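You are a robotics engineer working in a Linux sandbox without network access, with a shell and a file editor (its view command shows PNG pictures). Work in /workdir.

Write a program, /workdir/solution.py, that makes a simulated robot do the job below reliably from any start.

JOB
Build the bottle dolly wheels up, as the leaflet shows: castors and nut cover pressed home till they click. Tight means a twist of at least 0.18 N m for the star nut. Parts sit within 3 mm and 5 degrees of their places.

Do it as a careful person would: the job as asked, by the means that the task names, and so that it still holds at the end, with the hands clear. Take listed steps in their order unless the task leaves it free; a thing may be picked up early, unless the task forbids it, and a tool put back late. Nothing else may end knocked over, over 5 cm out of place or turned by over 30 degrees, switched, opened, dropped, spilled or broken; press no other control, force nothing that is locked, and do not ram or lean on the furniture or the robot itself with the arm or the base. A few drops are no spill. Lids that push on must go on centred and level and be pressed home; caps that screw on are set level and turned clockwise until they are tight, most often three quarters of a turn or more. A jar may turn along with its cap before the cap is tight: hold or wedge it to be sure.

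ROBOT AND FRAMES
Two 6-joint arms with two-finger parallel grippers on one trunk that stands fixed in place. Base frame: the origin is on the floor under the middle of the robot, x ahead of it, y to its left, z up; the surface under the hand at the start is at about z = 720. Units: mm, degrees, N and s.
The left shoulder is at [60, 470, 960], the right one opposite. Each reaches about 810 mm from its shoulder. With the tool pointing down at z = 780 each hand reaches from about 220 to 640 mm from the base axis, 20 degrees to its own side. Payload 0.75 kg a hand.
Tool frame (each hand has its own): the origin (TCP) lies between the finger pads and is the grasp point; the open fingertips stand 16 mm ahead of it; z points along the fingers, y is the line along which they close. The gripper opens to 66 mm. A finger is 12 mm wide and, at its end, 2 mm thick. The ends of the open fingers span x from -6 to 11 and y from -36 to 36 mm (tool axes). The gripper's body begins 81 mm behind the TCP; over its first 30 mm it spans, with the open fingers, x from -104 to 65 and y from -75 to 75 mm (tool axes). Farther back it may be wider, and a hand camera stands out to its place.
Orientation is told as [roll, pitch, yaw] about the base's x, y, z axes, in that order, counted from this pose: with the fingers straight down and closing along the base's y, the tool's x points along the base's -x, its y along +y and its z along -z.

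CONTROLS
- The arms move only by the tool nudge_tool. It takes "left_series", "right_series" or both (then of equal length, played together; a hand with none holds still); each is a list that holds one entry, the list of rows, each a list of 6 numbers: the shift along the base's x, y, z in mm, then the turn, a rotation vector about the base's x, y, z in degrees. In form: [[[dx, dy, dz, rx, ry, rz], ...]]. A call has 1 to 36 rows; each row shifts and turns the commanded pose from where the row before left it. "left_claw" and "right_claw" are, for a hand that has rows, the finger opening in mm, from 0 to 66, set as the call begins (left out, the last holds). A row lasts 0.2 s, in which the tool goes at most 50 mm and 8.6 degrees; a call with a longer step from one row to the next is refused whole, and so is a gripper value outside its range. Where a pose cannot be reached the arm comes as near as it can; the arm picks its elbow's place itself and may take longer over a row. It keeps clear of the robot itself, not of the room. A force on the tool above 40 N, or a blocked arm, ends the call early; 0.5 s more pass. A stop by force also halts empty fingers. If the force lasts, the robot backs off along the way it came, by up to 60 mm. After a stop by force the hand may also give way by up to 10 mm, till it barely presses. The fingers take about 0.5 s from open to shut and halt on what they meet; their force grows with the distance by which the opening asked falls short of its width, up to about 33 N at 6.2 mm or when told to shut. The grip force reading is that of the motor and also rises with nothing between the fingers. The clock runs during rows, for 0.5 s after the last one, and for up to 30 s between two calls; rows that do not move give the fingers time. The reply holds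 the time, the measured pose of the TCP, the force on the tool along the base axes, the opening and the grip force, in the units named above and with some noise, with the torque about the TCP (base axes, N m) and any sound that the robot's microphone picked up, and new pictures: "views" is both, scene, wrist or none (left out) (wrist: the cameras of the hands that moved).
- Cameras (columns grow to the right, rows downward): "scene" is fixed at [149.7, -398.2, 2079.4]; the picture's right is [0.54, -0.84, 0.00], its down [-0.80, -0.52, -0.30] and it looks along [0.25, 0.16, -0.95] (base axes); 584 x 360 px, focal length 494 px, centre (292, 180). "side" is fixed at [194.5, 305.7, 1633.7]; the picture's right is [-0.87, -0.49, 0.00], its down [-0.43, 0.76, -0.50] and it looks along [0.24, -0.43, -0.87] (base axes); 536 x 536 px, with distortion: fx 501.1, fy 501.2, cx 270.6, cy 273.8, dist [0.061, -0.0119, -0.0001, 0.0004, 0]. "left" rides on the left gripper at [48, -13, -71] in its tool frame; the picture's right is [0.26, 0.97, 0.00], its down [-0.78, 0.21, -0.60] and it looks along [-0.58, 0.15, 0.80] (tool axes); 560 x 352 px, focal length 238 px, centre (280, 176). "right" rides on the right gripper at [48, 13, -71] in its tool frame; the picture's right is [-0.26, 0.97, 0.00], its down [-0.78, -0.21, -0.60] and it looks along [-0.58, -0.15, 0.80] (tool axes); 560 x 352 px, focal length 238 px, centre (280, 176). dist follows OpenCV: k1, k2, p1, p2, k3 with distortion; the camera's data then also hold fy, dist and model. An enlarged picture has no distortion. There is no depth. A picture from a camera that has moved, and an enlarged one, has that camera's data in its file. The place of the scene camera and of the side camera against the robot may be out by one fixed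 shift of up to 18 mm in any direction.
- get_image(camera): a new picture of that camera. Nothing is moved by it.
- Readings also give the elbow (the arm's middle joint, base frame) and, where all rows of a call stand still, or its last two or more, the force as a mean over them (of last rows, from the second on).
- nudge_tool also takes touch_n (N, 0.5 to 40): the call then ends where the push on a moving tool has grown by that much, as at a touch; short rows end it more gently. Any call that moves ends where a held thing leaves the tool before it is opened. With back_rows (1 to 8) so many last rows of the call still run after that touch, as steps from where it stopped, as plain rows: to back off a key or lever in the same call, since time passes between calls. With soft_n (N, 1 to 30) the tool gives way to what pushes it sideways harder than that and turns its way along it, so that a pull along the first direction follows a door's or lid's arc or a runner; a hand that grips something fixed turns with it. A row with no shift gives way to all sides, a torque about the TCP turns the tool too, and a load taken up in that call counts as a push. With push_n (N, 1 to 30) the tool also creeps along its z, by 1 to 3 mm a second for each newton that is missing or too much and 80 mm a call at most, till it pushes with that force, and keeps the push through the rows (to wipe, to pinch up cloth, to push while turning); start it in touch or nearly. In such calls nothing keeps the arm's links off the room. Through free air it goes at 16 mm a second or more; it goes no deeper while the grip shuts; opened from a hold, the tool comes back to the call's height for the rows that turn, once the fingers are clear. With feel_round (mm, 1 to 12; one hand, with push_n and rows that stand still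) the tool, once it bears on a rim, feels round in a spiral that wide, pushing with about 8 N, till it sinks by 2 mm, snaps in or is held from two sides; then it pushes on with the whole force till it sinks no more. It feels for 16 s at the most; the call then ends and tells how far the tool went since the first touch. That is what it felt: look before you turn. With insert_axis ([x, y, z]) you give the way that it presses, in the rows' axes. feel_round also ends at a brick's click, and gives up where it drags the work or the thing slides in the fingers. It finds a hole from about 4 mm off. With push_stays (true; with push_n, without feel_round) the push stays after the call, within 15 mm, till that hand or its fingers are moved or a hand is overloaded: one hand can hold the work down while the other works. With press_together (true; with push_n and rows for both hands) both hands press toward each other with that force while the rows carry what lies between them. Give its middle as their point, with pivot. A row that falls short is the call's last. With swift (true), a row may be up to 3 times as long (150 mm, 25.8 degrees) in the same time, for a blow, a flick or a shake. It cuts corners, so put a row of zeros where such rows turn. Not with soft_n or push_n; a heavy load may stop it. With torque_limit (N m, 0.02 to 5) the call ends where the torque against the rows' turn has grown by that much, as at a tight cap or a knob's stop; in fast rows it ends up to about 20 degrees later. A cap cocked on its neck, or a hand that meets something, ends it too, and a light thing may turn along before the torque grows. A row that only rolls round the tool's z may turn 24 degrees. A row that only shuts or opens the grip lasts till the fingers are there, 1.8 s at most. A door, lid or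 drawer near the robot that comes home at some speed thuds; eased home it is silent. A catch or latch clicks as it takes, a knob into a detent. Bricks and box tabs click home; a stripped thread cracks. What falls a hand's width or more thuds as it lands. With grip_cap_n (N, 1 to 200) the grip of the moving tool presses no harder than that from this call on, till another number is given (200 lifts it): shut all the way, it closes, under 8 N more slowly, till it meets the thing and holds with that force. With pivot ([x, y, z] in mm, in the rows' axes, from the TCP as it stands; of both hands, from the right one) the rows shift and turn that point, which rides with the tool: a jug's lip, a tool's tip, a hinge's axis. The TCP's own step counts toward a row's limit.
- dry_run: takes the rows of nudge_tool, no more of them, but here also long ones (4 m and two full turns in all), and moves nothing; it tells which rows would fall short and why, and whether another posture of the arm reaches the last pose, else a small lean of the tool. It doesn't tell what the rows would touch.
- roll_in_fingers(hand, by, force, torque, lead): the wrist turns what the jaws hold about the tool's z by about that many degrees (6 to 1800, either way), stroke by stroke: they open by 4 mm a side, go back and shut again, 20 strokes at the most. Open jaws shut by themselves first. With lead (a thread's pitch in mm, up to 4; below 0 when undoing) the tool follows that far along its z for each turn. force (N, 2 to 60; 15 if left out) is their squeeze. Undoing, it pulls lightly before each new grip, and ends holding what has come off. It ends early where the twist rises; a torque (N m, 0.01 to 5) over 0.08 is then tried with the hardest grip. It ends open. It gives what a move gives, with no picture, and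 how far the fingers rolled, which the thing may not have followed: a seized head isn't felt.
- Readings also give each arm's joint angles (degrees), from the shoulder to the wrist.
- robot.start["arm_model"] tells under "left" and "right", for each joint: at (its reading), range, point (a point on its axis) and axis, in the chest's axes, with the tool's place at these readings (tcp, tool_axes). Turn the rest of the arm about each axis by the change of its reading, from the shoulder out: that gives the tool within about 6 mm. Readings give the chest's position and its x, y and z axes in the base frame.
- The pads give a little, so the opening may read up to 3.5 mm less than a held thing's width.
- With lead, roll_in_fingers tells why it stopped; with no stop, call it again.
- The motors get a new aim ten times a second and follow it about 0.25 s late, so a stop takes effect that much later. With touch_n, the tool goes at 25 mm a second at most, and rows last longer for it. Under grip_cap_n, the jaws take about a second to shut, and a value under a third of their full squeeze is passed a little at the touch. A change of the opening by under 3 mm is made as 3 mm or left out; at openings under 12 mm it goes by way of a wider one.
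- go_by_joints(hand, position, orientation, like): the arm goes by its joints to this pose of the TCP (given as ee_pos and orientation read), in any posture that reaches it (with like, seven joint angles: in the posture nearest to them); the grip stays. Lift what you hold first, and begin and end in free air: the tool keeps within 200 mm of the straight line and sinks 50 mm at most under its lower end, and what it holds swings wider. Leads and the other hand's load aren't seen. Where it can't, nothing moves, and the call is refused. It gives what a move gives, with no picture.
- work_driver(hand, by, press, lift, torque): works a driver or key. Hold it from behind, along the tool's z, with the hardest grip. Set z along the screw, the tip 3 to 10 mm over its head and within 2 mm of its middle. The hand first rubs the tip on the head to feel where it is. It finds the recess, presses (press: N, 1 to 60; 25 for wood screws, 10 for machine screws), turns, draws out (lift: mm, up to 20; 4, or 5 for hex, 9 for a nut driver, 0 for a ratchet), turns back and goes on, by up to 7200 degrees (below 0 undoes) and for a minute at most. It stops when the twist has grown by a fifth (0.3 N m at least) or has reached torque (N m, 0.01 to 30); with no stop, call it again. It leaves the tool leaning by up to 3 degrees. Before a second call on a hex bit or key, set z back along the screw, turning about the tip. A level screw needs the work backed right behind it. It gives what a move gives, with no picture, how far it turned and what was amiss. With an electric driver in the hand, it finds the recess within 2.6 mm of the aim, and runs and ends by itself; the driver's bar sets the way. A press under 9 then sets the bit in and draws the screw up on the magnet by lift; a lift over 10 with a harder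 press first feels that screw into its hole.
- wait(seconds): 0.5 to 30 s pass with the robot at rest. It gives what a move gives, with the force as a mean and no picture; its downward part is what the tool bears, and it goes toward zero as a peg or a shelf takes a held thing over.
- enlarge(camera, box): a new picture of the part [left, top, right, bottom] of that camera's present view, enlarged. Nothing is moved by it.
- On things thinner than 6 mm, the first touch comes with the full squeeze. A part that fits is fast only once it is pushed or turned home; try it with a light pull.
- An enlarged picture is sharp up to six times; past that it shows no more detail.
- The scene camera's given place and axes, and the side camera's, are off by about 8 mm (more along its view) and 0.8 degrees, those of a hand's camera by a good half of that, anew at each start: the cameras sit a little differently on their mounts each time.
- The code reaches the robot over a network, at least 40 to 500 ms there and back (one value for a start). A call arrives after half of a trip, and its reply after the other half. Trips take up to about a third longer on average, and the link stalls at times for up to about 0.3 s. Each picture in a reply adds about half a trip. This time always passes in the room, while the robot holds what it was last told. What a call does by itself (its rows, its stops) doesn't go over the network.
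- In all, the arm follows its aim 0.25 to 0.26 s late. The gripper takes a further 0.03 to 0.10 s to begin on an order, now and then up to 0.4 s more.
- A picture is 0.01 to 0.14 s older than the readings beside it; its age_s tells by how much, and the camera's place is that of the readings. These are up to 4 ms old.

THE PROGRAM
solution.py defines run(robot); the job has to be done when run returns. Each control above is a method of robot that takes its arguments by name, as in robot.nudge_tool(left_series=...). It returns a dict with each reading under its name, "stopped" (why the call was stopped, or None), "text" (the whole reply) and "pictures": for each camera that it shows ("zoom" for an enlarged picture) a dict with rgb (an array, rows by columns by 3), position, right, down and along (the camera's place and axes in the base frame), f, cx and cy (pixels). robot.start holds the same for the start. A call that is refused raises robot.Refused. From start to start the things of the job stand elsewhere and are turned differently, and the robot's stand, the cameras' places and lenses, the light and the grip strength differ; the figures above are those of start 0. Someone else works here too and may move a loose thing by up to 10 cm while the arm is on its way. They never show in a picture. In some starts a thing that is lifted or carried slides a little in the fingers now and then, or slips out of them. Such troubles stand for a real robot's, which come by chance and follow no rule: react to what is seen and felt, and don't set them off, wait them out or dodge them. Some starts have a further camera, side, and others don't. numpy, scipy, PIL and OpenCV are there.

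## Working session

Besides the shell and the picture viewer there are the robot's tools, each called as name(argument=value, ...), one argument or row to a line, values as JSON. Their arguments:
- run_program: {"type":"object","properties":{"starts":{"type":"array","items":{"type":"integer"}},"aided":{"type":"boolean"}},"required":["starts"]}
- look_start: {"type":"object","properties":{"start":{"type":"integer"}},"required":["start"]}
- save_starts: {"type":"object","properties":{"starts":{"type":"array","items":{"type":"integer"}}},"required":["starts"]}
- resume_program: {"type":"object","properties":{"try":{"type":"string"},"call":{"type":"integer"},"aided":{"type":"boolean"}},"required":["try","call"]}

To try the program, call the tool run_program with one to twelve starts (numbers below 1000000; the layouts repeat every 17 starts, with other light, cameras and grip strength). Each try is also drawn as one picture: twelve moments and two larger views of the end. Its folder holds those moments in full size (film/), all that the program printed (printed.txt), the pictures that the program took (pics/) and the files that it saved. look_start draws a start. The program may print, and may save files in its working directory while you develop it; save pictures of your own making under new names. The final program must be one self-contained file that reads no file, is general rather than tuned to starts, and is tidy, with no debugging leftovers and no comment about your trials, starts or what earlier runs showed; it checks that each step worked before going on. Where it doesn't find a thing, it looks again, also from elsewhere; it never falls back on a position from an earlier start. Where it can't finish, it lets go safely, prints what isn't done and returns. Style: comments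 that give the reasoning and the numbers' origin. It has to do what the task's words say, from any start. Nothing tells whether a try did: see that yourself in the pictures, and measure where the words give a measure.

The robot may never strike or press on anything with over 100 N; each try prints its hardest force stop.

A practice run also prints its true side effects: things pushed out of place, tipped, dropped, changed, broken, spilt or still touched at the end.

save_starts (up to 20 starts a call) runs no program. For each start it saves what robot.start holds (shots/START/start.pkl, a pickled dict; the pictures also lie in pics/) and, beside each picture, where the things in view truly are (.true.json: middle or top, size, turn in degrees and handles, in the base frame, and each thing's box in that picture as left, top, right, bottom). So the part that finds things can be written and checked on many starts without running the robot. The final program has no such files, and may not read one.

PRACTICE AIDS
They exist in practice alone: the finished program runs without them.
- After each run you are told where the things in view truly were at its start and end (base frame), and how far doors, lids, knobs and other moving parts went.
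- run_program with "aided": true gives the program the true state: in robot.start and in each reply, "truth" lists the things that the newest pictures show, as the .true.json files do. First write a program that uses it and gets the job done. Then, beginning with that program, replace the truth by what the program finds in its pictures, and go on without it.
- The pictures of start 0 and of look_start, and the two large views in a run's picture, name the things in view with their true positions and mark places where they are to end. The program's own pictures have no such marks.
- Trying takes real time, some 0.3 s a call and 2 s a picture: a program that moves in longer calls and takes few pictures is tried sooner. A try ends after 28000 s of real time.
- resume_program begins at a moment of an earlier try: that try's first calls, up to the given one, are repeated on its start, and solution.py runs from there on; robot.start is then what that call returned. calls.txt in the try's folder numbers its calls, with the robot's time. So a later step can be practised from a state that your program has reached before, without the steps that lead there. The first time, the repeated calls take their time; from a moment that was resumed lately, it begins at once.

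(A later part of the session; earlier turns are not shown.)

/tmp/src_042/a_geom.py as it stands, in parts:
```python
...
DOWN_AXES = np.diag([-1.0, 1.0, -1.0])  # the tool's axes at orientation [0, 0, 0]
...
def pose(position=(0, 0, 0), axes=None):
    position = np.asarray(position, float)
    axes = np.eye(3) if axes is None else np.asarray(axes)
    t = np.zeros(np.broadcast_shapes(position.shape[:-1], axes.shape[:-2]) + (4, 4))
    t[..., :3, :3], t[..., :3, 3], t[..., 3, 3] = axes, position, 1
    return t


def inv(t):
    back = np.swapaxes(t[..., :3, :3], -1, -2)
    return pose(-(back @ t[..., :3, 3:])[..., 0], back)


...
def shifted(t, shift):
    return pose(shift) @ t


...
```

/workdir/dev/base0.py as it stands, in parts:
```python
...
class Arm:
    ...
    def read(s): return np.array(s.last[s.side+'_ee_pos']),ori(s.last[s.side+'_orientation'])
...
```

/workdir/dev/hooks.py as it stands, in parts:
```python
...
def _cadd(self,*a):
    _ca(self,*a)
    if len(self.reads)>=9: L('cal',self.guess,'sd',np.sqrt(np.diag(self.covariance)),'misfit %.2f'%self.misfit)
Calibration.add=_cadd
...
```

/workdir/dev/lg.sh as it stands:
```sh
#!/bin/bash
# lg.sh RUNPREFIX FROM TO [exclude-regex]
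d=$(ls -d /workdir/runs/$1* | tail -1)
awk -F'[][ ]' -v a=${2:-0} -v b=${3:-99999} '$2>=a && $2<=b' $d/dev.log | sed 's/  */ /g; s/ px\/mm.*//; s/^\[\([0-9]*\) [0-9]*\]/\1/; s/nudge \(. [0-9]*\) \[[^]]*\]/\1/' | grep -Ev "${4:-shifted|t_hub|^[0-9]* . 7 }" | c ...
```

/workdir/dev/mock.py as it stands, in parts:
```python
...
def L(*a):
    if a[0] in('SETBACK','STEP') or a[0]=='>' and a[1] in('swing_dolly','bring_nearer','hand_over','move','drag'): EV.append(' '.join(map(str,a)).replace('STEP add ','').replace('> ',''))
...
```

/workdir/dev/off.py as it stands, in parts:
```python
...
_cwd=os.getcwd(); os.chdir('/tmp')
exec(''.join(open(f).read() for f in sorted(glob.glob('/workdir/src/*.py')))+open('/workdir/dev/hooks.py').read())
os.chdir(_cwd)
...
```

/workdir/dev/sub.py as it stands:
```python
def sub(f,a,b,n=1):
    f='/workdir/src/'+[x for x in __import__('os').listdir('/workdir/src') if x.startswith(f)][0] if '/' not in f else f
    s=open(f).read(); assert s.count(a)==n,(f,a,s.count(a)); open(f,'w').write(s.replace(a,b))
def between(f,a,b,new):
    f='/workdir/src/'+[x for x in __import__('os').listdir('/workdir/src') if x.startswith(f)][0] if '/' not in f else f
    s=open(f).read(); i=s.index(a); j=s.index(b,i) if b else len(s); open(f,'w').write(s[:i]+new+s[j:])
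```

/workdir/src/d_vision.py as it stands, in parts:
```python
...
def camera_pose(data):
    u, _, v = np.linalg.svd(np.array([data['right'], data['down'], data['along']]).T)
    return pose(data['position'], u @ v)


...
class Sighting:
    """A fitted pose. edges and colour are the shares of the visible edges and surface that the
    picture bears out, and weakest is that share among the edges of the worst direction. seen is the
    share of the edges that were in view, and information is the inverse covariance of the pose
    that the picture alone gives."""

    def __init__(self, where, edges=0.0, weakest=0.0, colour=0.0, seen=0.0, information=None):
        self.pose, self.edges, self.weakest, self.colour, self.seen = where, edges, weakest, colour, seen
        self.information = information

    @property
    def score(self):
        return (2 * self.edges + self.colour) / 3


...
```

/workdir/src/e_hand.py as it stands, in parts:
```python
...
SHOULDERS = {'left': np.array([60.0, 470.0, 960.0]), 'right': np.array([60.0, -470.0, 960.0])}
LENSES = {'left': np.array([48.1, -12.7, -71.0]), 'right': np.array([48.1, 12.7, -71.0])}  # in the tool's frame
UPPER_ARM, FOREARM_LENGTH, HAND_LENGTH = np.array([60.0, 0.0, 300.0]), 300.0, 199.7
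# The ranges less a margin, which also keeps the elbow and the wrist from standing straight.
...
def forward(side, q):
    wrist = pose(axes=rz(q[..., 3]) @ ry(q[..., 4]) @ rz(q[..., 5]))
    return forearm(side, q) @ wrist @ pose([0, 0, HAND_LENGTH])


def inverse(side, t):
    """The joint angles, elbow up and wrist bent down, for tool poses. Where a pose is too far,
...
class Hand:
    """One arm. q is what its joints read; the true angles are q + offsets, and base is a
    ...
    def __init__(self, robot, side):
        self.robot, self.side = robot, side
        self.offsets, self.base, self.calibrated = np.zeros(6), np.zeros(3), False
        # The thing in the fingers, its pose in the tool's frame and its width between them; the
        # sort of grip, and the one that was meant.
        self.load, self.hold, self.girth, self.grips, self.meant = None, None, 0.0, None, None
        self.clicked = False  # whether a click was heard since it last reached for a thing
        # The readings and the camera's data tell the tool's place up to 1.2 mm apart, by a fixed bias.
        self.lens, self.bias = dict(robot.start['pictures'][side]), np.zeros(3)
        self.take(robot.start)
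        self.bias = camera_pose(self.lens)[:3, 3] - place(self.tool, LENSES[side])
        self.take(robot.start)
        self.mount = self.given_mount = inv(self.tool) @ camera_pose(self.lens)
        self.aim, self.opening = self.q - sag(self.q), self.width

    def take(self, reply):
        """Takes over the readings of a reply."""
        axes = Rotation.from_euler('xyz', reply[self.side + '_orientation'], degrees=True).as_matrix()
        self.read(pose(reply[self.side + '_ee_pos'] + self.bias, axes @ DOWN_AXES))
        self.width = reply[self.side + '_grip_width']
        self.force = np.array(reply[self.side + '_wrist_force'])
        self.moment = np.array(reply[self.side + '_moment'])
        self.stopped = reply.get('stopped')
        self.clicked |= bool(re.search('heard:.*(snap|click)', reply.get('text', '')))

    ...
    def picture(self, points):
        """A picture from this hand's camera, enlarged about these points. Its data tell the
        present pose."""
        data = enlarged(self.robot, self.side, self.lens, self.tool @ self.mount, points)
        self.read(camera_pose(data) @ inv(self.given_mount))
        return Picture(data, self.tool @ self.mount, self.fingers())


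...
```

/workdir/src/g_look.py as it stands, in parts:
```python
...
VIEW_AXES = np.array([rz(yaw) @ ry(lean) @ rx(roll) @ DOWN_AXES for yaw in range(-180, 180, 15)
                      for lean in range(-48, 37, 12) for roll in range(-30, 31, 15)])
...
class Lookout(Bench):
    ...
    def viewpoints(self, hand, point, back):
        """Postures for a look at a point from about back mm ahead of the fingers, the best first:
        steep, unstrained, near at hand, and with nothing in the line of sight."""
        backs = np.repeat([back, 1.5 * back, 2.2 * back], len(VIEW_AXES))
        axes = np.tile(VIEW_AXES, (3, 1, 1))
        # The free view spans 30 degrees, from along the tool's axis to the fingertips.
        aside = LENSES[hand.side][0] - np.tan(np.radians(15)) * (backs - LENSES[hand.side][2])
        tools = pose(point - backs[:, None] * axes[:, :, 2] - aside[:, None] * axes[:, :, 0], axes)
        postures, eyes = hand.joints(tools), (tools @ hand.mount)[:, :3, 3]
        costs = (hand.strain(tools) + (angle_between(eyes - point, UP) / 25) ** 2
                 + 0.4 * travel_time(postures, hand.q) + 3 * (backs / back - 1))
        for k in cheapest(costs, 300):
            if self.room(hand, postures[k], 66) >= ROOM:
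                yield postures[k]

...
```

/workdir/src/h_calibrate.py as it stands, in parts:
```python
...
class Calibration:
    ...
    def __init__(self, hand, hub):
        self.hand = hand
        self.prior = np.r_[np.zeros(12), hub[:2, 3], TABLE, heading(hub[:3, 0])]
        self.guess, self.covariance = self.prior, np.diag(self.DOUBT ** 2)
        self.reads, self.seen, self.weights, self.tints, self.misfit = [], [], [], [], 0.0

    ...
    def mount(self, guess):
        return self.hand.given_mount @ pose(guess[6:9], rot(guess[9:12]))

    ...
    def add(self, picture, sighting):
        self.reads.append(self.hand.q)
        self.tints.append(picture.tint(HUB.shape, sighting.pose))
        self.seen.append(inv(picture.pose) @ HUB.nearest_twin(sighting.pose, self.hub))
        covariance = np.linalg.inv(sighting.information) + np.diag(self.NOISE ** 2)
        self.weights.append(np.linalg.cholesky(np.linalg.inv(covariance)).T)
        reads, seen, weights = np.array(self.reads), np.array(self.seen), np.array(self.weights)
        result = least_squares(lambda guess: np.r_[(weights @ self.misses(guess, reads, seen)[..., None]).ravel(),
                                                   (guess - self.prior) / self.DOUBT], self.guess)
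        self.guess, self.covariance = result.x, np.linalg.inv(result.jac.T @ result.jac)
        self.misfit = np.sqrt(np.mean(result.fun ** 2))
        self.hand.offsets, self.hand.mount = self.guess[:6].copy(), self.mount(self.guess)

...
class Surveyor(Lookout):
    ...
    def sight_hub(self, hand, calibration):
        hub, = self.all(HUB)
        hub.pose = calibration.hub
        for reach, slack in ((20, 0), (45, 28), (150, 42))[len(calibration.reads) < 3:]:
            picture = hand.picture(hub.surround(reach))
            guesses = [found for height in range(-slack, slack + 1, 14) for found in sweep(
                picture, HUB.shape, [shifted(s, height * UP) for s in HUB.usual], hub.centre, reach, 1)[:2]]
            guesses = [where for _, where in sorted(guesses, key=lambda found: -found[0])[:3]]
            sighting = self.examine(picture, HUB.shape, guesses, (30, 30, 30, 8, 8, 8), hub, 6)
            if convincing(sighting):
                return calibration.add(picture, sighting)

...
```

View /workdir/view/a.png

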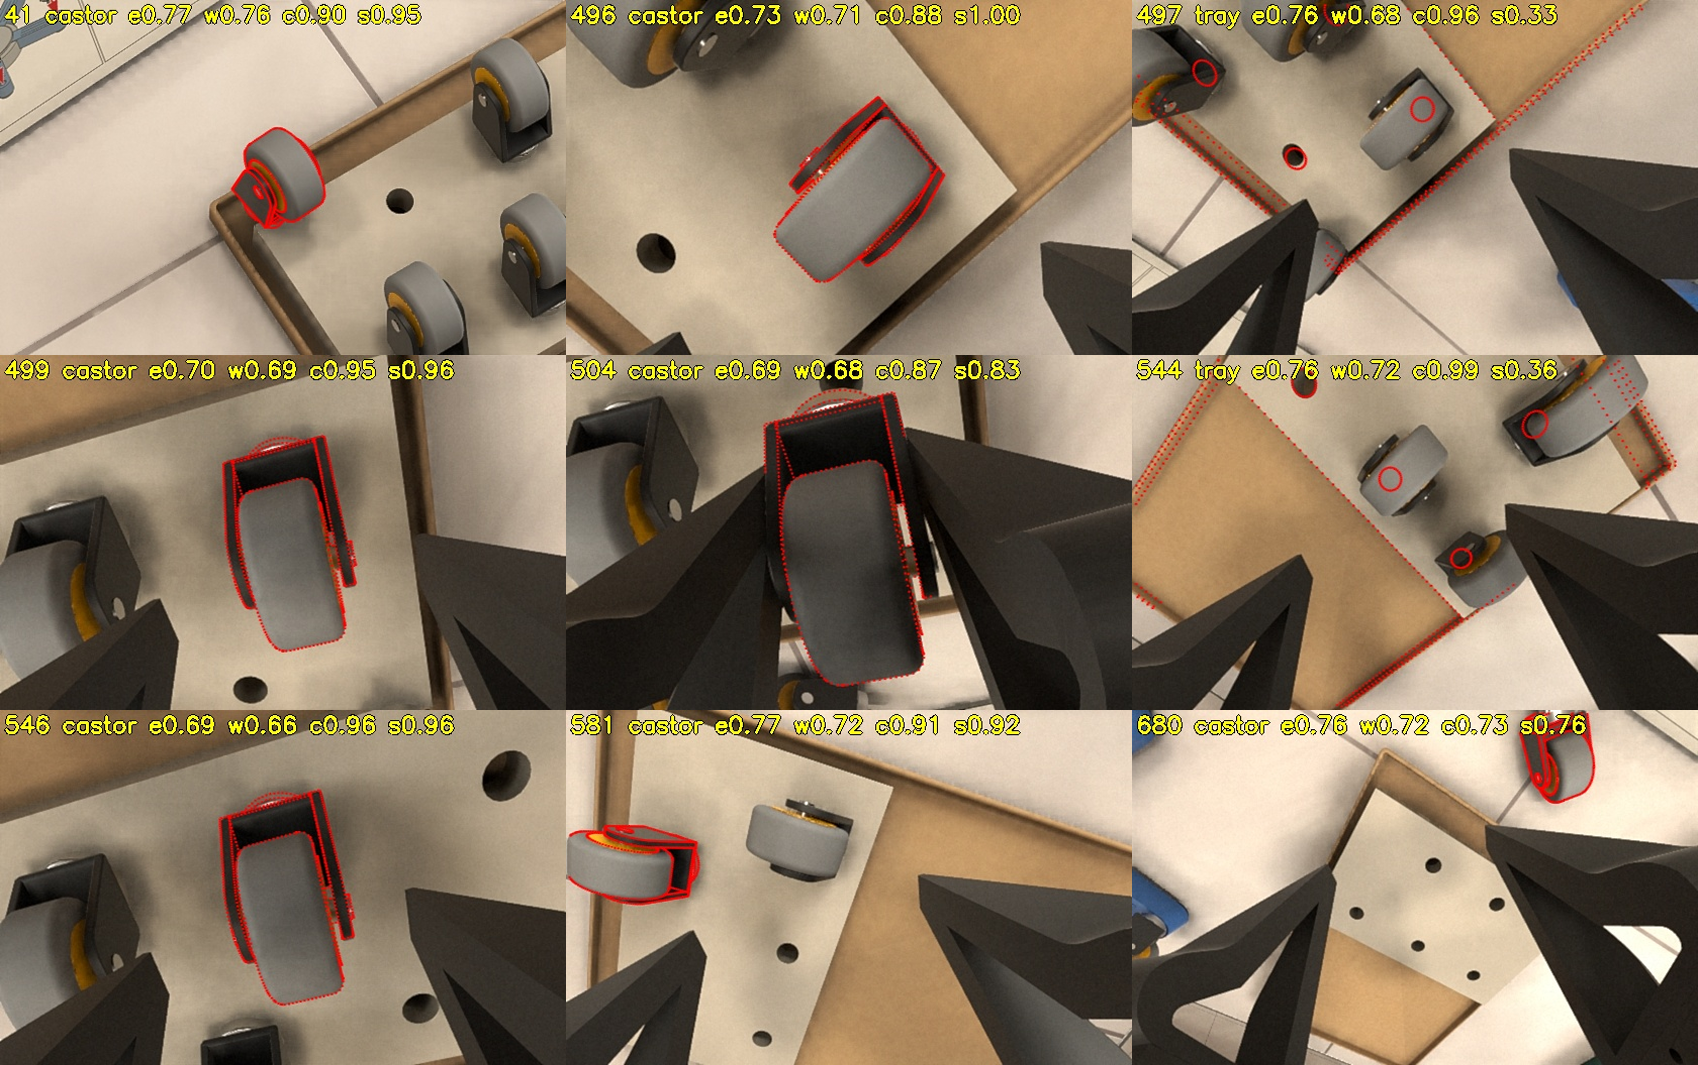

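```bash
cd /workdir; cat src/c_parts.py; W=150 dev/lg.sh 051_start105 3390 3446 'TEXT|shifted|t_hub|t_arm|t_dolly|mis |lined|^[0-9]* . 8 ' | head -50
```

```text
# ---------------------------------------------------------------------------------------------
# The parts, with dimensions measured from close pictures. Each has its origin at the bottom, on
# its axis, and z up as it sits in the finished dolly.
# ---------------------------------------------------------------------------------------------

TABLE = 720.0  # as the task gives it; the calibration measures heights from here
TRAY_FLOOR = 4.0
ARM_RADIUS, SOCKET_X, DOLLY_RADIUS = 88.4, 49.0, 152.4
DECK = 27.0  # the height of the hub's boss and of the mounted arms
STEM, AXLE = 18.0, np.array([10.0, 0.0, 52.0])  # of a castor


def hub_solids():
    rim, half_slot = 62.0, 15.7
    solids = [lathe([(rim, 0), (rim, 5.2)], step=6), lathe([(16.9, 5.2), (16.9, 26.8)]),
              lathe([(6.5, 26.8), (6.5, 49.4), (5.6, 51)], step=15)]
    corner = np.degrees(np.arcsin(half_slot / rim))
    wedge = np.vstack([circle(rim, start=corner, end=72 - corner, step=6),
                       circle(half_slot / np.sin(np.radians(36)), start=36, end=36)])
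    for k in range(5):
        solids += [prism(wedge, 5.2, 26.6) @ rz(72 * k).T,
                   lathe([(3.95, 5.2), (3.95, 23.3), (3.3, 24.6)], (42.2, 0), step=20) @ rz(72 * k).T]
    return [(s, 'grey') for s in solids], []


def arm_solids():
    outline = np.vstack([circle(15.3, (SOCKET_X, 0), -90, 90), [(-64.4, 15.3), (-64.4, -15.3)]])
    return ([(prism(outline, 5.2, DECK), 'blue'), (lathe([(15.3, 0), (15.3, 5.2)], (SOCKET_X, 0)), 'blue')],
            [((-46.2, 0, DECK), 4.5, UP), ((SOCKET_X, 0, DECK - 1.4), 5.6, UP)])


def plate_solids():
    return ([(lathe([(52, 0), (52, 4)], step=6), 'grey'), (lathe([(18.7, 4), (18.7, 15)]), 'grey')],
            [((0, 0, 15), 7.2, UP)])


def nut_solids():
    point = np.array([(0, 0), (14.9, 8.6), (22.3, 2), (22.3, -2), (14.9, -8.6)])
    solids = [lathe([(23, 0), (23, 2)]), lathe([(6.5, 14.5), (6.5, 21)], step=15)]
    solids += [prism(point, 2, 14.5) @ rz(60 * k).T for k in range(6)]
    return [(s, 'dark') for s in solids], []


def cover_solids():
    return [(lathe([(14, 0), (14, 8.8), (13.8, 9.5), (13.2, 10)]), 'yellow')], []


def castor_solids():
    """The wheel trails towards +x and its axle lies along y."""
    axle = AXLE[::2]
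    ear = np.vstack([circle(10.5, (7.8, 49.3), 0, 180, 15), [(-12, 25), (13.6, 25)]])
    tread = [(16.9 + 3.1 * np.cos(a), side * (6 + 3.1 * np.sin(a)))
             for a in np.radians([0, 22, 45, 68, 90]) for side in (1, -1)]
    sideways = [(prism(ear, 11.1, 13.8), 'dark'), (prism(ear, -11.1, -13.8), 'dark'),
                (lathe(tread, axle), 'tyre'), (lathe([(13.5, -9.5), (13.5, 9.5)], axle), 'yellow'),
                (lathe([(3, -14.8), (3, 14.8)], axle, 30), 'steel')]
    solids = [(corners @ rx(90).T, paint) for corners, paint in sideways]
    return solids + [(lathe([(4.3, 0), (5.5, 1.5), (5.5, STEM)], step=20), 'steel'),
                     (lathe([(13, STEM), (13, 23.6)], step=15), 'steel'),
                     (box((-12, 13.6), (-11.1, 11.1), (25, 27.7)), 'dark')], []


def tray_solids():
    solids = [box((-155.5, 155.5), (-103.5, 103.5), (0, TRAY_FLOOR))]
    for side in (1, -1):
        solids += [box((side * 155.5, side * 153.5), (-103.5, 103.5), (TRAY_FLOOR, 11)),
                   box((-153.5, 153.5), (side * 103.5, side * 101.5), (TRAY_FLOOR, 11))]
    return [(s, 'brown') for s in solids], []


def rack_solids():
    """The tray that also holds the block with the castors' holes."""
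    holes = [(34.7, -62), (34.7, 0), (34.7, 62), (106.5, -31), (106.5, 31)]
    return (tray_solids()[0] + [(box((9.4, 134.4), (-97.3, 97.3), (TRAY_FLOOR, 24)), 'wood')],
            [((x, y, 24), 6, UP) for x, y in holes])


class Kind:
    """A kind of thing: its model, how often it repeats in a turn about z (0: it is round), and
    its usual and its rare stances, each as groups of (turns, height of what it stands on)."""

    def __init__(self, name, model, spacing, repeats, usual, rare=(), crispness=1.0):
        self.name, self.model, self.repeats = name, model, repeats
        self.shape = Shape(*model, spacing, crispness)
        self.usual, self.rare = ([pose([0, 0, TABLE + floor - (self.shape.hull @ r[2]).min()], r)
                                  for turns, floor in groups for r in turns] for groups in (usual, rare))

    def nearest_twin(self, where, like):
        """Of the poses that look the same as this one, the one nearest to another."""
        return nearest_turn(where, like, self.repeats)


def yawed(step, leans=(np.eye(3),), span=360):
    return [rz(a) @ lean for a in np.arange(0, span, step) for lean in leans]


LEVEL = [np.eye(3)]
LYING = yawed(15, [ry(tilt) @ rz(roll) for tilt in (70, 90, 110) for roll in range(0, 360, 30)])
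HUB = Kind('hub', hub_solids(), 1.5, 5, [(yawed(8, span=72), 0)])
# A loose arm slopes by nearly 3 degrees, since its round end stands on the socket's boss.
ARM = Kind('arm', arm_solids(), 1.5, 1, [(yawed(6, [ry(-2.6)]), 3)],
           [(yawed(6, [rx(90), rx(-90), rx(180)]), 2), (yawed(6), 20), (yawed(6, [ry(12), ry(-14)]), 0)], 1.15)
PLATE = Kind('clamp plate', plate_solids(), 1.5, 0, [(LEVEL, 4)], [(LEVEL, 26), (yawed(30, [rx(12)]), 2)])
NUT = Kind('star nut', nut_solids(), 1.0, 6, [(yawed(12, span=60), 4)],
           [(yawed(12, span=60), 28), (yawed(30, [rx(158), rx(90)]), 2)])
COVER = Kind('nut cover', cover_solids(), 1.0, 0, [(LEVEL, 4)], [(LEVEL, 28), (yawed(20, [rx(90)], 180), 2)])
CASTOR = Kind('castor', castor_solids(), 1.0, 1, [(yawed(15), 6), (LYING, 2)], [(LYING, 24)], 1.12)
WHEEL, FORK = (Shape([solid for solid in CASTOR.model[0] if solid[1] in paints], spacing=1.0)
               for paints in (('tyre', 'yellow'), ('dark',)))
TRAY = Kind('arm tray', tray_solids(), 4.0, 2, [(yawed(4, span=180), 0)])
RACK = Kind('castor tray', rack_solids(), 4.0, 1, [(yawed(4), 0)], crispness=0.9)


def assembly(members):
    """The kind of thing that (kind, pose) pairs make together."""
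    solids = [(place(at, corners), paint) for kind, at in members for corners, paint in kind.model[0]]
    holes = [(place(at, centre), radius, at[:3, :3] @ normal)
             for kind, at in members for centre, radius, normal in kind.model[1]]
    return Kind('dolly', (solids, holes), 2.0, 1, [(yawed(3), 0)])


# The gripper in its tool frame, from the task's figures and from pictures of it. A finger is a
# wedge whose inner face, at y = 0, leans outward behind the pad.
FINGER_CORNERS = np.vstack([box((-6, 6), (0, 2), (16,)), box((-11, 12), (0, 9), (-2,)),
                            box((-22, 25), (3, 24), (-40,)), box((-28, 33), (4, 27), (-52, -66)),
                            box((-24, 28), (4, 27), (-80,))])
FINGERS = [Shape([(FINGER_CORNERS * [1, side, 1], 'dark')], spacing=2.5) for side in (1, -1)]
PALM = Shape([(box((-37, 37), (-79, 79), (-108, -78)), 'dark'),    # the fingers' rail
              (box((-40, 40), (-32, 32), (-235, -108)), 'dark'),   # the wrist
              (box((-113, -40), (-29, 29), (-153, -106)), 'dark'),  # the bracket behind
              (box((37, 69), (-26, 26), (-97, -70)), 'dark')],     # the camera
             spacing=6.0)
FOREARM = Shape([(box((-40, 40), (-40, 40), (-330, 30)), 'dark')], spacing=10.0)
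# The deck that the arms stand on reaches out over the table's edge. The size of their feet and
# columns is that which dry runs keep clear.
ROBOT_DECK = Shape([(box((-260, 188), (-610, 610), (780, 836)), 'dark')]
                   + [(box((60 - half, 60 + half), (y - half, y + half), (836, top)), 'dark')
                      for y in (-470, 470) for half, top in ((106, 912), (72, 975))], spacing=60.0)
# The leaflet is an A3 card that leans back by 27 degrees; a somewhat steeper wall stands for it.
WALL_LEAN = 20.0
WALL = Shape([(box((0, 200), (-330, 330), (-100, 330)) @ ry(WALL_LEAN).T, 'white')], spacing=60.0)
3390 fit#1954 castor e0.68 w0.60 c0.86 s0.86 [244.9 48.3 794.7] yaw 146.6 tilt 0.2
3390 ENTER castor [-5.05 0. ] False [-0.96 2.73 20.2 -0.57 -0.16 0.09]
3390 SETBACK the castor would not go onto its seat
3390 > withdraw left
3390 > put_down left
3391 l 5 -> [302.8, 194.2, 801.4] F [3.0, -2.4, -3.1] M [-0.02, 0.01, -0.07] w 26.8 
3393 l 4 -> [302.9, 191.3, 771.6] F [-0.9, 1.5, 9.0] M [0.09, 0.08, -0.05] w 26.8 
3393 > let_go left
3394 l 3 -> [303.2, 191.8, 771.6] F [-1.8, 1.0, -0.2] M [-0.04, -0.05, -0.03] w 26.8 
3395 l 1 {'left_claw': 42.8} -> [303.9, 190.7, 771.6] F [-0.1, 0.1, 0.1] M [0.06, 0.05, 0.01] w 42.8 
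3396 l 6 -> [304.6, 189.4, 817.1] F [0.4, -0.5, -2.2] M [-0.05, -0.06, 0.01] w 42.8 
3397 l 29 -> [258.8, 635.9, 1062.4] F [0.7, -0.3, -0.9] M [0.06, -0.02, -0.02] w 42.8 
3397 > grasp left
3398 l 15 {'left_claw': 66.0} -> [320.0, 229.7, 840.6] F [-0.5, 0.3, 1.5] M [0.04, -0.03, -0.07] w 65.8 
3399 fit#1955 castor e0.30 w0.26 c0.24 s0.95 [291.2 191.6 762.3] yaw -1.1 tilt 0.5
3399 fit#1956 castor e0.36 w0.30 c0.71 s0.76 [288.6 164.6 758.3] yaw 28.3 tilt 2.3
3399 fit#1957 castor e0.68 w0.66 c0.91 s0.75 [287.5 165.4 738.1] yaw 143.6 tilt 89.9
3399 fit#1958 castor e0.68 w0.66 c0.91 s0.75 [287.4 165.4 738.1] yaw 143.6 tilt 89.9
3399 fit#1959 castor e0.68 w0.66 c0.91 s0.75 [287.4 165.4 738.1] yaw 143.6 tilt 89.9
3399 fit#1960 castor e0.68 w0.66 c0.91 s0.75 [287.4 165.4 738.1] yaw 143.6 tilt 89.9
3400 fit#1961 tray e0.59 w0.47 c1.00 s0.24 [393.8 244.9 726.7] yaw 4.3 tilt 0.0
3400 fit#1962 castor e0.66 w0.64 c0.91 s1.00 [272.3 211.4 738.3] yaw -160.9 tilt 62.6
3400 SETBACK the left hand finds no grip on the castor
3400 > grasp left
3401 l 3 {'left_claw': 66.0} -> [308.6, 202.1, 817.9] F [-2.1, 1.6, 1.0] M [0.05, 0.03, -0.03] w 65.8 
3402 fit#1963 castor e0.68 w0.65 c0.89 s0.96 [287.1 165.7 738.2] yaw 143.6 tilt 89.6
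3403 fit#1964 tray e0.65 w0.59 c1.00 s0.22 [393.4 245.3 726.2] yaw 4.3 tilt 0.0
3403 fit#1965 castor e0.67 w0.66 c0.91 s0.95 [271.9 211.8 737.9] yaw -161.9 tilt 62.4
3404 l 6 {'left_claw': 28.0} -> [327.7, 182.5, 804.2] F [-3.5, 3.3, 0.1] M [-0.08, -0.02, -0.02] w 27.8 
3405 fit#1966 castor e0.60 w0.55 c0.96 s0.90 [287. 165.2 738.3] yaw 143.5 tilt 90.1
3407 l 5 -> [318.1, 185.6, 749.5] F [-0.1, -1.1, 1.5] M [0.01, 0.05, 0.05] w 27.8 
3408 l 1 {'left_claw': 0.0} -> [317.2, 186.7, 749.2] F [-0.8, 0.6, 2.7] M [-0.07, -0.05, 0.04] w 9.4 
3410 fit#1967 castor e0.62 w0.59 c0.95 s0.85 [284.5 167. 777.9] yaw 145.6 tilt 89.4
3410 fit#1968 castor e0.62 w0.59 c0.95 s0.85 [284.5 167. 777.9] yaw 145.6 tilt 89.4
3410 > hand_over left
3411 l 36 -> [383.1, 20.2, 889.3] F [-1.3, 3.2, 1.4] M [-0.04, 0.01, 0.1] w 9.4 
3412 l 7 -> [365.9, -5.0, 820.2] F [-1.2, 3.4, 3.0] M [0.03, 0.07, -0.05] w 9.4 
3413 r 19 {'right_claw': 48.0} -> [374.2, -93.5, 873.7] F [-2.8, -2.2, 0.5] M [0.0, -0.04, 0.15] w 47.5 
3414 fit#1969 castor e0.70 w0.68 c0.91 s1.00 [369.6 -34.7 826.7] yaw -129.1 tilt 53.7
3415 r 3 {'right_claw': 48.0} -> [378.9, -84.8, 866.1] F [-2.6, -2.0, 1.7] M [-0.03, -0.02, -0.08] w 47.5 
3416 fit#1970 castor e0.70 w0.66 c0.93 s1.00 [369.2 -34.5 826.1] yaw -129.4 tilt 54.0
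3420 r 1 {'right_claw': 0.0} -> [374.8, -37.1, 828.5] F [-2.7, -3.5, 2.0] M [0.14, 0.0, 0.08] w 26.9 
3420 > let_go left
3421 l 2 -> [365.6, -6.3, 819.4] F [-0.6, -1.4, -1.1] M [0.04, -0.13, 0.04] w 9.5 
3422 l 1 {'left_claw': 25.4} -> [365.5, -5.9, 818.9] F [0.6, -3.4, -1.7] M [0.03, -0.03, 0.08] w 25.4 
3423 l 6 -> [330.9, 11.6, 837.2] F [2.0, -4.2, -3.5] M [0.06, 0.02, -0.1] w 25.4 
3424 l 36 -> [261.1, 638.3, 1064.8] F [2.7, 0.9, 2.3] M [0.07, 0.0, -0.02] w 25.4 
3424 > take_aim right castor
3425 r 13 -> [397.3, -162.1, 819.7] F [1.0, -0.3, 0.9] M [-0.03, 0.06, 0.04] w 26.8 
3426 fit#1971 castor e0.65 w0.59 c0.76 s0.84 [ 393.9 -170.9 814.5] yaw -67.5 tilt 0.7
```

```bash
cd /workdir
cat dev/sub.py dev/mock.py dev/mockall.sh dev/build.py
```

```text
def sub(f,a,b,n=1):
    f='/workdir/src/'+[x for x in __import__('os').listdir('/workdir/src') if x.startswith(f)][0] if '/' not in f else f
    s=open(f).read(); assert s.count(a)==n,(f,a,s.count(a)); open(f,'w').write(s.replace(a,b))
def between(f,a,b,new):
    f='/workdir/src/'+[x for x in __import__('os').listdir('/workdir/src') if x.startswith(f)][0] if '/' not in f else f
    s=open(f).read(); i=s.index(a); j=s.index(b,i) if b else len(s); open(f,'w').write(s[:i]+new+s[j:])
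# ideal-world smoke test of the planning: python3 dev/mock.py RUN CK
exec(open('/workdir/dev/off.py').read())
import traceback
class Ref(Exception): pass
class Mock:
    Refused=Ref
    def __init__(s,b): s.b=b; s.n=0; s.rows=0; s.start={}
    def nudge_tool(s,**kw):
        side='left' if 'left_series' in kw else 'right'; h=getattr(s.b,side); rows=np.array(kw[side+'_series'][0])
        assert np.isfinite(rows).all() and len(rows)<=36 and np.linalg.norm(rows[:,:3],axis=1).max()<=50 and np.linalg.norm(rows[:,3:],axis=1).max()<=8.6,rows
        s.n+=1; s.rows+=len(rows); _S['n']+=1
        if not hasattr(h,'cmd'): h.cmd=forward(side,h.aim)
        for r in rows: h.cmd=moved(h.cmd,r,np.zeros(3))
        a=inverse(side,h.cmd); q=a+sag(a); q=a+sag(q); t=forward(side,q)
        w=kw.get(side+'_claw',h.width)
        if w==0: w=s.girth
        return {side+'_ee_pos':t[:3,3]-h.bias,side+'_orientation':Rotation.from_matrix(t[:3,:3]@DOWN_AXES).as_euler('xyz',degrees=True),side+'_grip_width':w,side+'_wrist_force':[0,0,0],side+'_moment':[0,0,0]}
def mock(b):
    m=Mock(b); b.robot=b.left.robot=b.right.robot=m
    for h in(b.left,b.right): h.clicked=False; h.bias=np.zeros(3)
    for t in b.things: t.source=t.pose; t.failed=[]; t.stray=False
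    for s in b.seats: s.give=0
    return m
PLAY[:]=1e-3
_fo=Hand.follow
def fo(self,*a,**k):
    _fo(self,*a,**k); self.cmd=forward(self.side,self.aim)
Hand.follow=fo
_co=Handler.close_on
def co(self,hand,thing,grips,grip): self.robot.girth=grips.girth; return _co(self,hand,thing,grips,grip)
Handler.close_on=co
Lookout.locate=lambda *a,**k:True
Lookout.locate_neighbours=lambda *a:None
Handler.measure_hold=lambda *a:True
Builder.track=lambda *a:Sighting(pose(),1,1,1,1)
Surveyor.calibrate=lambda *a:None
Job.take_stock=lambda *a:None
Builder.survey=lambda self,hand:self.view(hand,self.dolly.centre,230)
def bo(self,hand,seat,grip):
    hand.press([self.target(seat,hand.tool@inv(grip))@grip],0); hand.clicked=True
Job.bear_on=bo
def tw(self,hand,seat,span,push):
    self.tw=getattr(self,'tw',0)+1
    hand.press([turned(hand.tool,-a*UP,self.target(seat)[:3,3]) for a in np.linspace(0,span,30)],0); return self.tw>3
Job.twist=tw
def _persist1(self,step,*a):
    for k in range(3):
        try: return step(*a)
        except Setback:
            if k==2: raise
_pe=_persist1
checkpoint=lambda *a:None
EV=[]
def L(*a):
    if a[0] in('SETBACK','STEP') or a[0]=='>' and a[1] in('swing_dolly','bring_nearer','hand_over','move','drag'): EV.append(' '.join(map(str,a)).replace('STEP add ','').replace('> ',''))
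def world(lay):
    seed,lay=divmod(lay,100)
    d=rundir(('040' if lay in(1,12,13,14,15,16) else '039')+'_start%d'%(34+lay))
    n=max(int(f.split('_')[-1][:-4]) for f in glob.glob(d+'/ck_*.pkl'))
    b=loadck(os.path.basename(d),n); b.left.calibrated=b.right.calibrated=True; b.first_x=b.dolly.source[0,3]
    for t in b.all(NUT): t.pose=pose([*t.centre[:2]-[4*(t.tilt>90),0],724])
    if seed:
        g=np.random.default_rng(seed*100+lay); W=turned(pose([*g.uniform(-10,10,2),0]),[0,0,g.uniform(-1.5,1.5)],[400,0,0]); b.wall=W@b.wall
        for t in b.things:
            t.pose=W@t.pose
            if t.kind is CASTOR and t.tilt>30: t.pose=moved(t.pose,np.r_[g.uniform(-2,2,2),0,0,0,g.uniform(-4,4)],t.shape.centre)
            if t.kind is HUB: t.pose=t.pose@pose(axes=rz(g.uniform(0,72)))
    return b,mock(b)
def play(b): [b.persist(b.add,kind,k+1) for kind,count in PARTS.items() for k in range(count)]
def short(ev):
    out=[]
    for e in ev:
        e=re.sub(r' \d+s cpu \d+s','',e).replace('SETBACK the ','!').replace(' hand finds no grip on the',' nogrip').replace('castor ','c').replace('arm ','a').replace('clamp plate 1','P').replace('star nut 1','N').replace('nut cover 1','C').replace('hand_over right','HO').replace('swing_dolly','sw').replace('bring_nearer left','BN')
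        if not(e.startswith('!') and e in out[-3:]): out.append(e)
    return ' '.join(out)[:400]
if __name__=='__main__' and not globals().get('LIB'):
    for lay in map(int,sys.argv[1:]):
        b,m=world(lay); EV.clear(); t0=time.time(); err=''
        try: play(b)
        except Exception as e: err='FAIL '+repr(e)+' '+'>'.join(f.name for f in traceback.extract_tb(e.__traceback__) if f.name not in('g','_persist','persist','add','play','<module>','_enter'))
        print(lay,m.n,'calls %.0fs:'%(time.time()-t0),short(EV),err,flush=True)
#!/bin/bash
cd /workdir; echo ${@:-0 1 2 3 4 5 6 7 8 9 10 11 12 13 14 15 16} | tr ' ' '\n' | OMP_NUM_THREADS=1 OPENBLAS_NUM_THREADS=1 xargs -P2 -n1 python3 dev/mock.py 2>&1 | sort -n
import sys,glob
src=''.join(open(f).read() for f in sorted(glob.glob('/workdir/src/*.py')))
for f in sys.argv[1:]: src+=open(f if '/' in f else f'/workdir/dev/{f}.py').read()
open('/workdir/solution.py','w').write(src); compile(src,'solution.py','exec'); print(src.count('\n'),'lines')
```

```bash
cd /workdir; grep -n 'LENSES\|\.reads' src/*.py dev/hooks.py dev/mock.py; python3 - <<'E'
exec(open('/workdir/dev/sub.py').read())
sub('e_',"LENSES = {'left': np.array([48.1, -12.7, -71.0]), 'right': np.array([48.1, 12.7, -71.0])}  # in the tool's frame\n","")
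between('e_',"        # The readings and the camera's data tell the tool's place up to 1.2","        self.aim, self.opening = self.q - sag",
'''        self.lens, self.bias, self.pairs = dict(robot.start['pictures'][side]), np.zeros(3), []
        self.take(robot.start)
        self.reconcile(camera_pose(self.lens))
        self.mount = self.given_mount  # the camera's true pose in the tool's frame
''')
sub('e_',"""        self.read(pose(reply[self.side + '_ee_pos'] + self.bias, axes @ DOWN_AXES))
""","""        self.reading = pose(reply[self.side + '_ee_pos'], axes @ DOWN_AXES)
        self.read(shifted(self.reading, self.bias))
""")
sub('e_',"""    @property
    def tool(self):
""",'''    def reconcile(self, camera):
        """The readings and the camera's data tell the tool's place up to 1.5 mm apart, by a fixed and
        level bias. Pairs of both, with the hand turned in several ways, tell that bias from the
        camera's given place on the gripper."""
        self.pairs.append((self.reading[:3, :3], inv(self.reading) @ camera))
        turns, mounts = (np.array(column) for column in zip(*self.pairs))
        terms = np.vstack([np.c_[turn.T, np.eye(3)] for turn in turns] + [np.diag([0.1, 0.1, 1, 0, 0, 0])])
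        self.bias, at = np.split(np.linalg.lstsq(terms, np.r_[mounts[:, :3, 3].ravel(), np.zeros(6)], rcond=None)[0], 2)
        self.given_mount = pose(at, Rotation.from_matrix(mounts[:, :3, :3]).mean().as_matrix())

    @property
    def tool(self):
''')
sub('e_',"""        self.read(camera_pose(data) @ inv(self.given_mount))
""","""        if not self.calibrated:
            self.reconcile(camera_pose(data))
        self.read(camera_pose(data) @ inv(self.given_mount))
""")
sub('g_',"aside = LENSES[hand.side][0] - np.tan(np.radians(15)) * (backs - LENSES[hand.side][2])","aside = hand.mount[0, 3] - np.tan(np.radians(15)) * (backs - hand.mount[2, 3])")
sub('h_',"self.reads, self.seen, self.weights, self.tints, self.misfit = [], [], [], [], 0.0","self.cameras, self.seen, self.weights, self.tints, self.misfit = [], [], [], [], 0.0")
sub('h_',"        self.reads.append(self.hand.q)\n","        self.cameras.append(forward(self.hand.side, self.hand.q) @ self.hand.given_mount)\n")
sub('h_',"        reads, seen, weights = np.array(self.reads), np.array(self.seen), np.array(self.weights)\n",
"""        reads = inverse(self.hand.side, np.array(self.cameras) @ inv(self.hand.given_mount))
        seen, weights = np.array(self.seen), np.array(self.weights)
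""")
sub('h_',"len(self.reads)","len(self.seen)")
sub('h_',"len(calibration.reads)","len(calibration.seen)",3)
sub('/workdir/dev/hooks.py',"if len(self.reads)>=9: L('cal',self.guess,","if len(self.seen)>=9: L('cal',self.guess,'bias',self.hand.bias,'given',self.hand.given_mount[:3,3],")
E
cat > dev/t_rec.py <<'E'
exec(open('/workdir/dev/off.py').read())
# synthetic check of reconcile
class R: pass
st=pickle.load(open('/workdir/shots/3/start.pkl','rb')); r=R(); r.start=st
h=Hand(r,'right'); print(h.bias,h.given_mount[:3,3],h.q)
g=np.random.default_rng(0); M=shifted(h.given_mount,[0,0,0]); M[:3,3]=[45.3,11.9,-66.8]; b=np.array([1.1,-.6,0]); h.pairs=[]
for k in range(9):
    T=pose([400,-100,900],VIEW_AXES[g.integers(len(VIEW_AXES))]); h.reading=shifted(T,-b+g.normal(0,.1,3)); h.reconcile(T@M); print(h.bias,h.given_mount[:3,3])
E
python3 dev/t_rec.py
```

```text
src/e_hand.py:8:LENSES = {'left': np.array([48.1, -12.7, -71.0]), 'right': np.array([48.1, 12.7, -71.0])}  # in the tool's frame
src/e_hand.py:93:        self.bias = camera_pose(self.lens)[:3, 3] - place(self.tool, LENSES[side])
src/g_look.py:233:        aside = LENSES[hand.side][0] - np.tan(np.radians(15)) * (backs - LENSES[hand.side][2])
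src/h_calibrate.py:19:        self.reads, self.seen, self.weights, self.tints, self.misfit = [], [], [], [], 0.0
src/h_calibrate.py:34:        self.reads.append(self.hand.q)
src/h_calibrate.py:39:        reads, seen, weights = np.array(self.reads), np.array(self.seen), np.array(self.weights)
src/h_calibrate.py:52:        lowest = TABLE + (150 if len(self.reads) < 3 else 118)
src/h_calibrate.py:78:        for reach, slack in ((20, 0), (45, 28), (150, 42))[len(calibration.reads) < 3:]:
src/h_calibrate.py:95:        while len(calibration.reads) < 9 and len(visited) < 14 and calibration.misfit < 4:
src/h_calibrate.py:106:        if len(calibration.reads) < 6 or calibration.misfit > 2.5:
dev/hooks.py:52:    if len(self.reads)>=9: L('cal',self.guess,'sd',np.sqrt(np.diag(self.covariance)),'misfit %.2f'%self.misfit)
[ 0.  0. -0.] [ 47.47  13.72 -70.91] [32.8  -1.2  91.47 -0.02 90.81 32.59]
[-0. -0.  0.] [ 46.41  11.23 -66.85]
[ 1.13 -0.65  0.  ] [ 45.32  11.92 -66.73]
[ 1.09 -0.58  0.01] [ 45.35  11.85 -66.77]
[ 1.12 -0.52 -0.05] [ 45.31  11.88 -66.85]
[ 1.13 -0.52 -0.04] [ 45.3   11.89 -66.85]
[ 1.11 -0.54 -0.03] [ 45.33  11.88 -66.84]
[ 1.13 -0.55 -0.04] [ 45.32  11.9  -66.85]
[ 1.13 -0.54 -0.03] [ 45.33  11.91 -66.85]
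[ 1.13 -0.54 -0.02] [ 45.33  11.91 -66.85]
```

```bash
cd /workdir; W=140 dev/lg.sh 051_start107 106 180 'TEXT|shifted|t_hub|t_dolly|lined|^[0-9]* . [78] ' | head -100
```

```text
106 l 5 -> [500.7, 224.2, 745.6] F [0.9, -0.2, 1.3] M [0.02, 0.05, 0.03] w 43.9 
107 l 2 -> [501.0, 224.1, 745.1] F [1.1, -0.2, 0.9] M [0.05, 0.03, 0.01] w 43.9 
108 l 1 {'left_claw': 0.0} -> [500.8, 224.2, 745.0] F [0.3, -0.9, 4.8] M [-0.08, 0.07, 0.0] w 28.9 
110 fit#49 arm e0.85 w0.84 c1.00 s0.52 [490.9 225.9 770.7] yaw -72.8 tilt 2.5
110 > take_aim left arm
111 l 24 -> [486.7, 209.2, 808.5] F [2.3, -1.4, -0.1] M [0.0, 0.06, 0.01] w 0.0 stopped in row 4 (left hand): the held thing left the tool; 
112 l 1 {'left_claw': 44.9} -> [485.6, 209.9, 808.4] F [-2.8, 0.8, 0.5] M [0.0, -0.07, 0.0] w 44.5 
112 SETBACK lost track of the arm
112 > find_again arm
112 > search arm
113 l 17 -> [265.2, 637.5, 1072.6] F [2.1, 1.6, 2.3] M [0.01, -0.01, 0.05] w 44.5 
115 fit#50 arm e0.70 w0.46 c0.94 s0.97 [490.2 229.5 735. ] yaw -82.3 tilt 2.6
115 > grasp left
116 l 18 {'left_claw': 66.0} -> [505.8, 245.9, 841.6] F [-6.1, 2.6, 0.2] M [0.02, 0.03, -0.06] w 65.6 
117 fit#51 arm e0.84 w0.82 c1.00 s0.71 [489.5 224.6 735.7] yaw -82.1 tilt 3.3
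118 fit#52 tray e0.78 w0.76 c1.00 s0.27 [439.6 208. 726.7] yaw 17.3 tilt 0.0
118 fit#53 arm e0.78 w0.73 c0.98 s0.79 [547.9 238.4 737.4] yaw -72.5 tilt 2.0
118 fit#54 arm e0.84 w0.83 c0.96 s0.60 [439.9 205.9 736.2] yaw -72.5 tilt 3.7
119 l 6 {'left_claw': 44.0} -> [499.7, 222.5, 801.5] F [-6.7, 3.6, 1.0] M [-0.06, -0.05, -0.03] w 43.5 
120 fit#55 arm e0.85 w0.83 c1.00 s0.74 [489.3 225.3 735.7] yaw -82.1 tilt 3.4
123 l 5 -> [497.4, 225.7, 744.2] F [1.2, -0.7, 2.6] M [0.01, 0.04, -0.01] w 43.5 
124 l 1 {'left_claw': 0.0} -> [496.8, 224.9, 743.8] F [-0.6, -0.5, 4.1] M [-0.17, -0.07, 0.02] w 28.9 
126 fit#56 arm e0.57 w0.47 c0.99 s0.53 [486.3 228.4 773.2] yaw -82.4 tilt 5.3
126 fit#57 arm e0.59 w0.50 c0.99 s0.52 [486.4 227.9 773.5] yaw -82.5 tilt 5.2
126 > take_aim left arm
127 l 23 -> [357.5, 126.0, 790.2] F [3.7, -3.8, -2.2] M [0.05, 0.0, 0.03] w 28.9 
128 fit#58 arm e0.59 w0.50 c0.99 s0.54 [349.3 130.8 785.4] yaw 111.9 tilt 0.9
128 fit#59 arm e0.85 w0.85 c1.00 s0.53 [349. 131.3 782.6] yaw 112.3 tilt 2.4
129 mis [-59.95 99.51 50.17 -2.12 -1.06 0.39]
130 l 5 -> [415.6, 28.4, 790.0] F [-5.2, 7.0, 0.6] M [-0.04, 0.0, -0.05] w 28.9 
134 fit#61 arm e0.85 w0.84 c1.00 s0.53 [408.4 33.3 763.8] yaw 112.1 tilt 0.2
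135 mis [ 0.08 2.17 30.01 -0.16 -0.07 -0. ]
137 fit#63 arm e0.85 w0.84 c1.00 s0.52 [407.9 32.5 761.9] yaw 112.2 tilt 0.2
138 mis [-0.16 1.25 28.04 -0.17 -0.09 0.04]
140 fit#65 arm e0.84 w0.84 c1.00 s0.53 [407.8 33. 747.9] yaw 112.2 tilt 0.3
141 mis [ 0.26 0.22 13.83 -0.14 -0.24 -0.08]
141 ENTER arm [-1.5 0. ] True [ 0.26 0.22 13.83 -0.14 -0.24 -0.08]
142 l 5 -> [417.0, 25.5, 750.0] F [-4.6, 4.9, 13.8] M [0.48, 0.19, 0.12] w 28.9 
143 l 10 -> [416.7, 24.6, 749.5] F [-4.4, 5.8, 11.3] M [-0.2, -0.18, -0.09] w 28.9 
143 > slide left
144 > let_go left
145 l 2 -> [442.4, 26.5, 749.6] F [1.9, -3.0, -0.2] M [0.04, -0.09, 0.04] w 28.9 
146 l 1 {'left_claw': 44.9} -> [442.0, 27.0, 749.5] F [2.2, -3.1, -0.8] M [0.02, -0.06, 0.01] w 44.9 
147 l 6 -> [439.4, 33.3, 787.7] F [6.4, -7.2, -2.9] M [-0.08, 0.0, 0.02] w 44.9 
147 > confirm left arm arm
148 fit#67 arm e0.79 w0.70 c1.00 s0.76 [434.8 35.1 742.4] yaw 89.9 tilt 1.9
149 SEATED arm False [ 0.83 0.4 8.49 1.85 0.26 -1.35]
150 l 10 {'left_claw': 66.0} -> [421.4, 22.8, 845.3] F [-0.6, 1.3, -2.0] M [-0.07, 0.0, 0.03] w 66.0 
151 fit#69 arm e0.73 w0.68 c0.99 s0.89 [434.9 35.1 743. ] yaw 90.0 tilt 1.6
152 SEATED arm False [ 0.69 1. 9.44 1.47 0.57 -1.27]
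152 SETBACK lost track of the arm
152 > find_again arm
153 l 3 {'left_claw': 66.0} -> [422.8, 18.1, 840.8] F [-1.2, 0.5, 0.9] M [0.02, 0.06, -0.04] w 66.0 
154 fit#71 arm e0.72 w0.67 c0.99 s0.83 [434.8 35.1 742.3] yaw 90.1 tilt 0.7
154 fit#72 arm e0.72 w0.67 c0.99 s0.83 [434.8 35.1 742.3] yaw 90.1 tilt 0.7
154 fit#73 arm e0.74 w0.69 c0.99 s0.83 [434.8 34.2 742. ] yaw 90.1 tilt 2.7
155 fit#74 tray e0.00 w0.00 c0.00 s0.00 [0. 0. 5.5] yaw 0.0 tilt 0.0
155 fit#75 hub e0.83 w0.79 c0.97 s0.53 [436. -54.3 745.5] yaw 19.4 tilt 0.4
155 > grasp left
156 l 3 {'left_claw': 66.0} -> [420.3, 21.5, 840.7] F [-4.5, 7.4, -0.9] M [-0.06, -0.06, 0.03] w 66.0 
157 fit#76 arm e0.73 w0.70 c0.99 s0.85 [435. 35.2 742.9] yaw 90.0 tilt 1.8
158 fit#77 tray e0.00 w0.00 c0.00 s0.00 [0. 0. 5.5] yaw 0.0 tilt 0.0
158 fit#78 hub e0.83 w0.77 c0.96 s0.50 [436.1 -54.1 745.4] yaw 19.6 tilt 0.7
159 l 10 {'left_claw': 44.0} -> [442.1, 37.5, 799.7] F [6.1, -7.8, -2.6] M [0.03, 0.03, -0.07] w 43.9 
160 fit#79 arm e0.79 w0.73 c1.00 s0.77 [434.7 34.7 742.5] yaw 90.0 tilt 2.2
163 l 5 -> [443.8, 27.4, 749.6] F [-6.2, 5.8, 2.1] M [0.06, 0.04, 0.0] w 43.9 
164 l 1 {'left_claw': 0.0} -> [444.1, 26.7, 749.4] F [-5.9, 7.6, 1.6] M [-0.2, -0.03, -0.05] w 28.9 
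165 l 4 -> [445.2, 25.1, 745.2] F [-3.2, 2.9, 5.4] M [0.26, 0.14, -0.01] w 28.9 
166 l 12 -> [442.7, 26.3, 745.3] F [-1.1, 1.5, 7.5] M [-0.06, -0.03, -0.12] w 28.9 
166 > slide left
167 l 3 -> [442.8, 25.5, 745.3] F [-6.9, 6.2, 5.2] M [0.23, 0.0, 0.17] w 28.9 
167 > let_go left
168 l 2 -> [442.8, 25.5, 745.3] F [4.0, -3.5, 0.5] M [0.11, 0.08, 0.0] w 28.9 
169 l 1 {'left_claw': 44.9} -> [442.6, 25.6, 745.2] F [0.9, -2.7, -0.7] M [-0.03, -0.1, 0.08] w 44.9 
170 l 6 -> [440.3, 35.6, 784.2] F [6.2, -7.2, -1.6] M [-0.01, 0.0, 0.06] w 44.9 
170 > confirm left arm arm
171 fit#80 arm e0.80 w0.74 c1.00 s0.79 [435.5 32.7 738.3] yaw 88.0 tilt 1.6
172 SEATED arm False [ 0.83 0.69 4.14 1.46 -0.68 -1.1 ]
173 l 10 {'left_claw': 66.0} -> [422.7, 19.8, 843.6] F [-6.4, 9.2, -0.4] M [-0.08, 0.0, 0.03] w 66.0 
174 fit#82 arm e0.75 w0.68 c0.99 s0.88 [435.6 32.5 738.9] yaw 88.0 tilt 0.9
175 SEATED arm False [ 0.36 1.09 5.01 0.81 -0.39 -0.93]
175 SETBACK lost track of the arm
175 > find_again arm
176 l 3 {'left_claw': 66.0} -> [422.9, 17.2, 838.5] F [-3.8, 7.0, 0.8] M [0.03, 0.03, 0.07] w 66.0 
177 fit#84 arm e0.75 w0.67 c0.99 s0.84 [435.5 32.9 738.2] yaw 88.0 tilt 0.4
177 fit#85 arm e0.75 w0.67 c0.99 s0.84 [435.5 32.9 738.2] yaw 88.0 tilt 0.4
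177 fit#86 arm e0.75 w0.70 c0.99 s0.84 [435.5 32.1 737.8] yaw 88.0 tilt 2.1
178 fit#87 tray e0.00 w0.00 c0.00 s0.00 [0. 0. 5.5] yaw 0.0 tilt 0.0
178 fit#88 hub e0.82 w0.78 c0.95 s0.51 [433.6 -56.6 745.6] yaw 17.0 tilt 0.4
178 > grasp left
179 l 3 {'left_claw': 66.0} -> [421.6, 18.7, 839.0] F [0.5, -0.2, -1.4] M [0.06, -0.01, 0.04] w 66.0 
180 fit#89 arm e0.76 w0.69 c0.99 s0.85 [435.5 32.9 738.4] yaw 88.0 tilt 0.7
```

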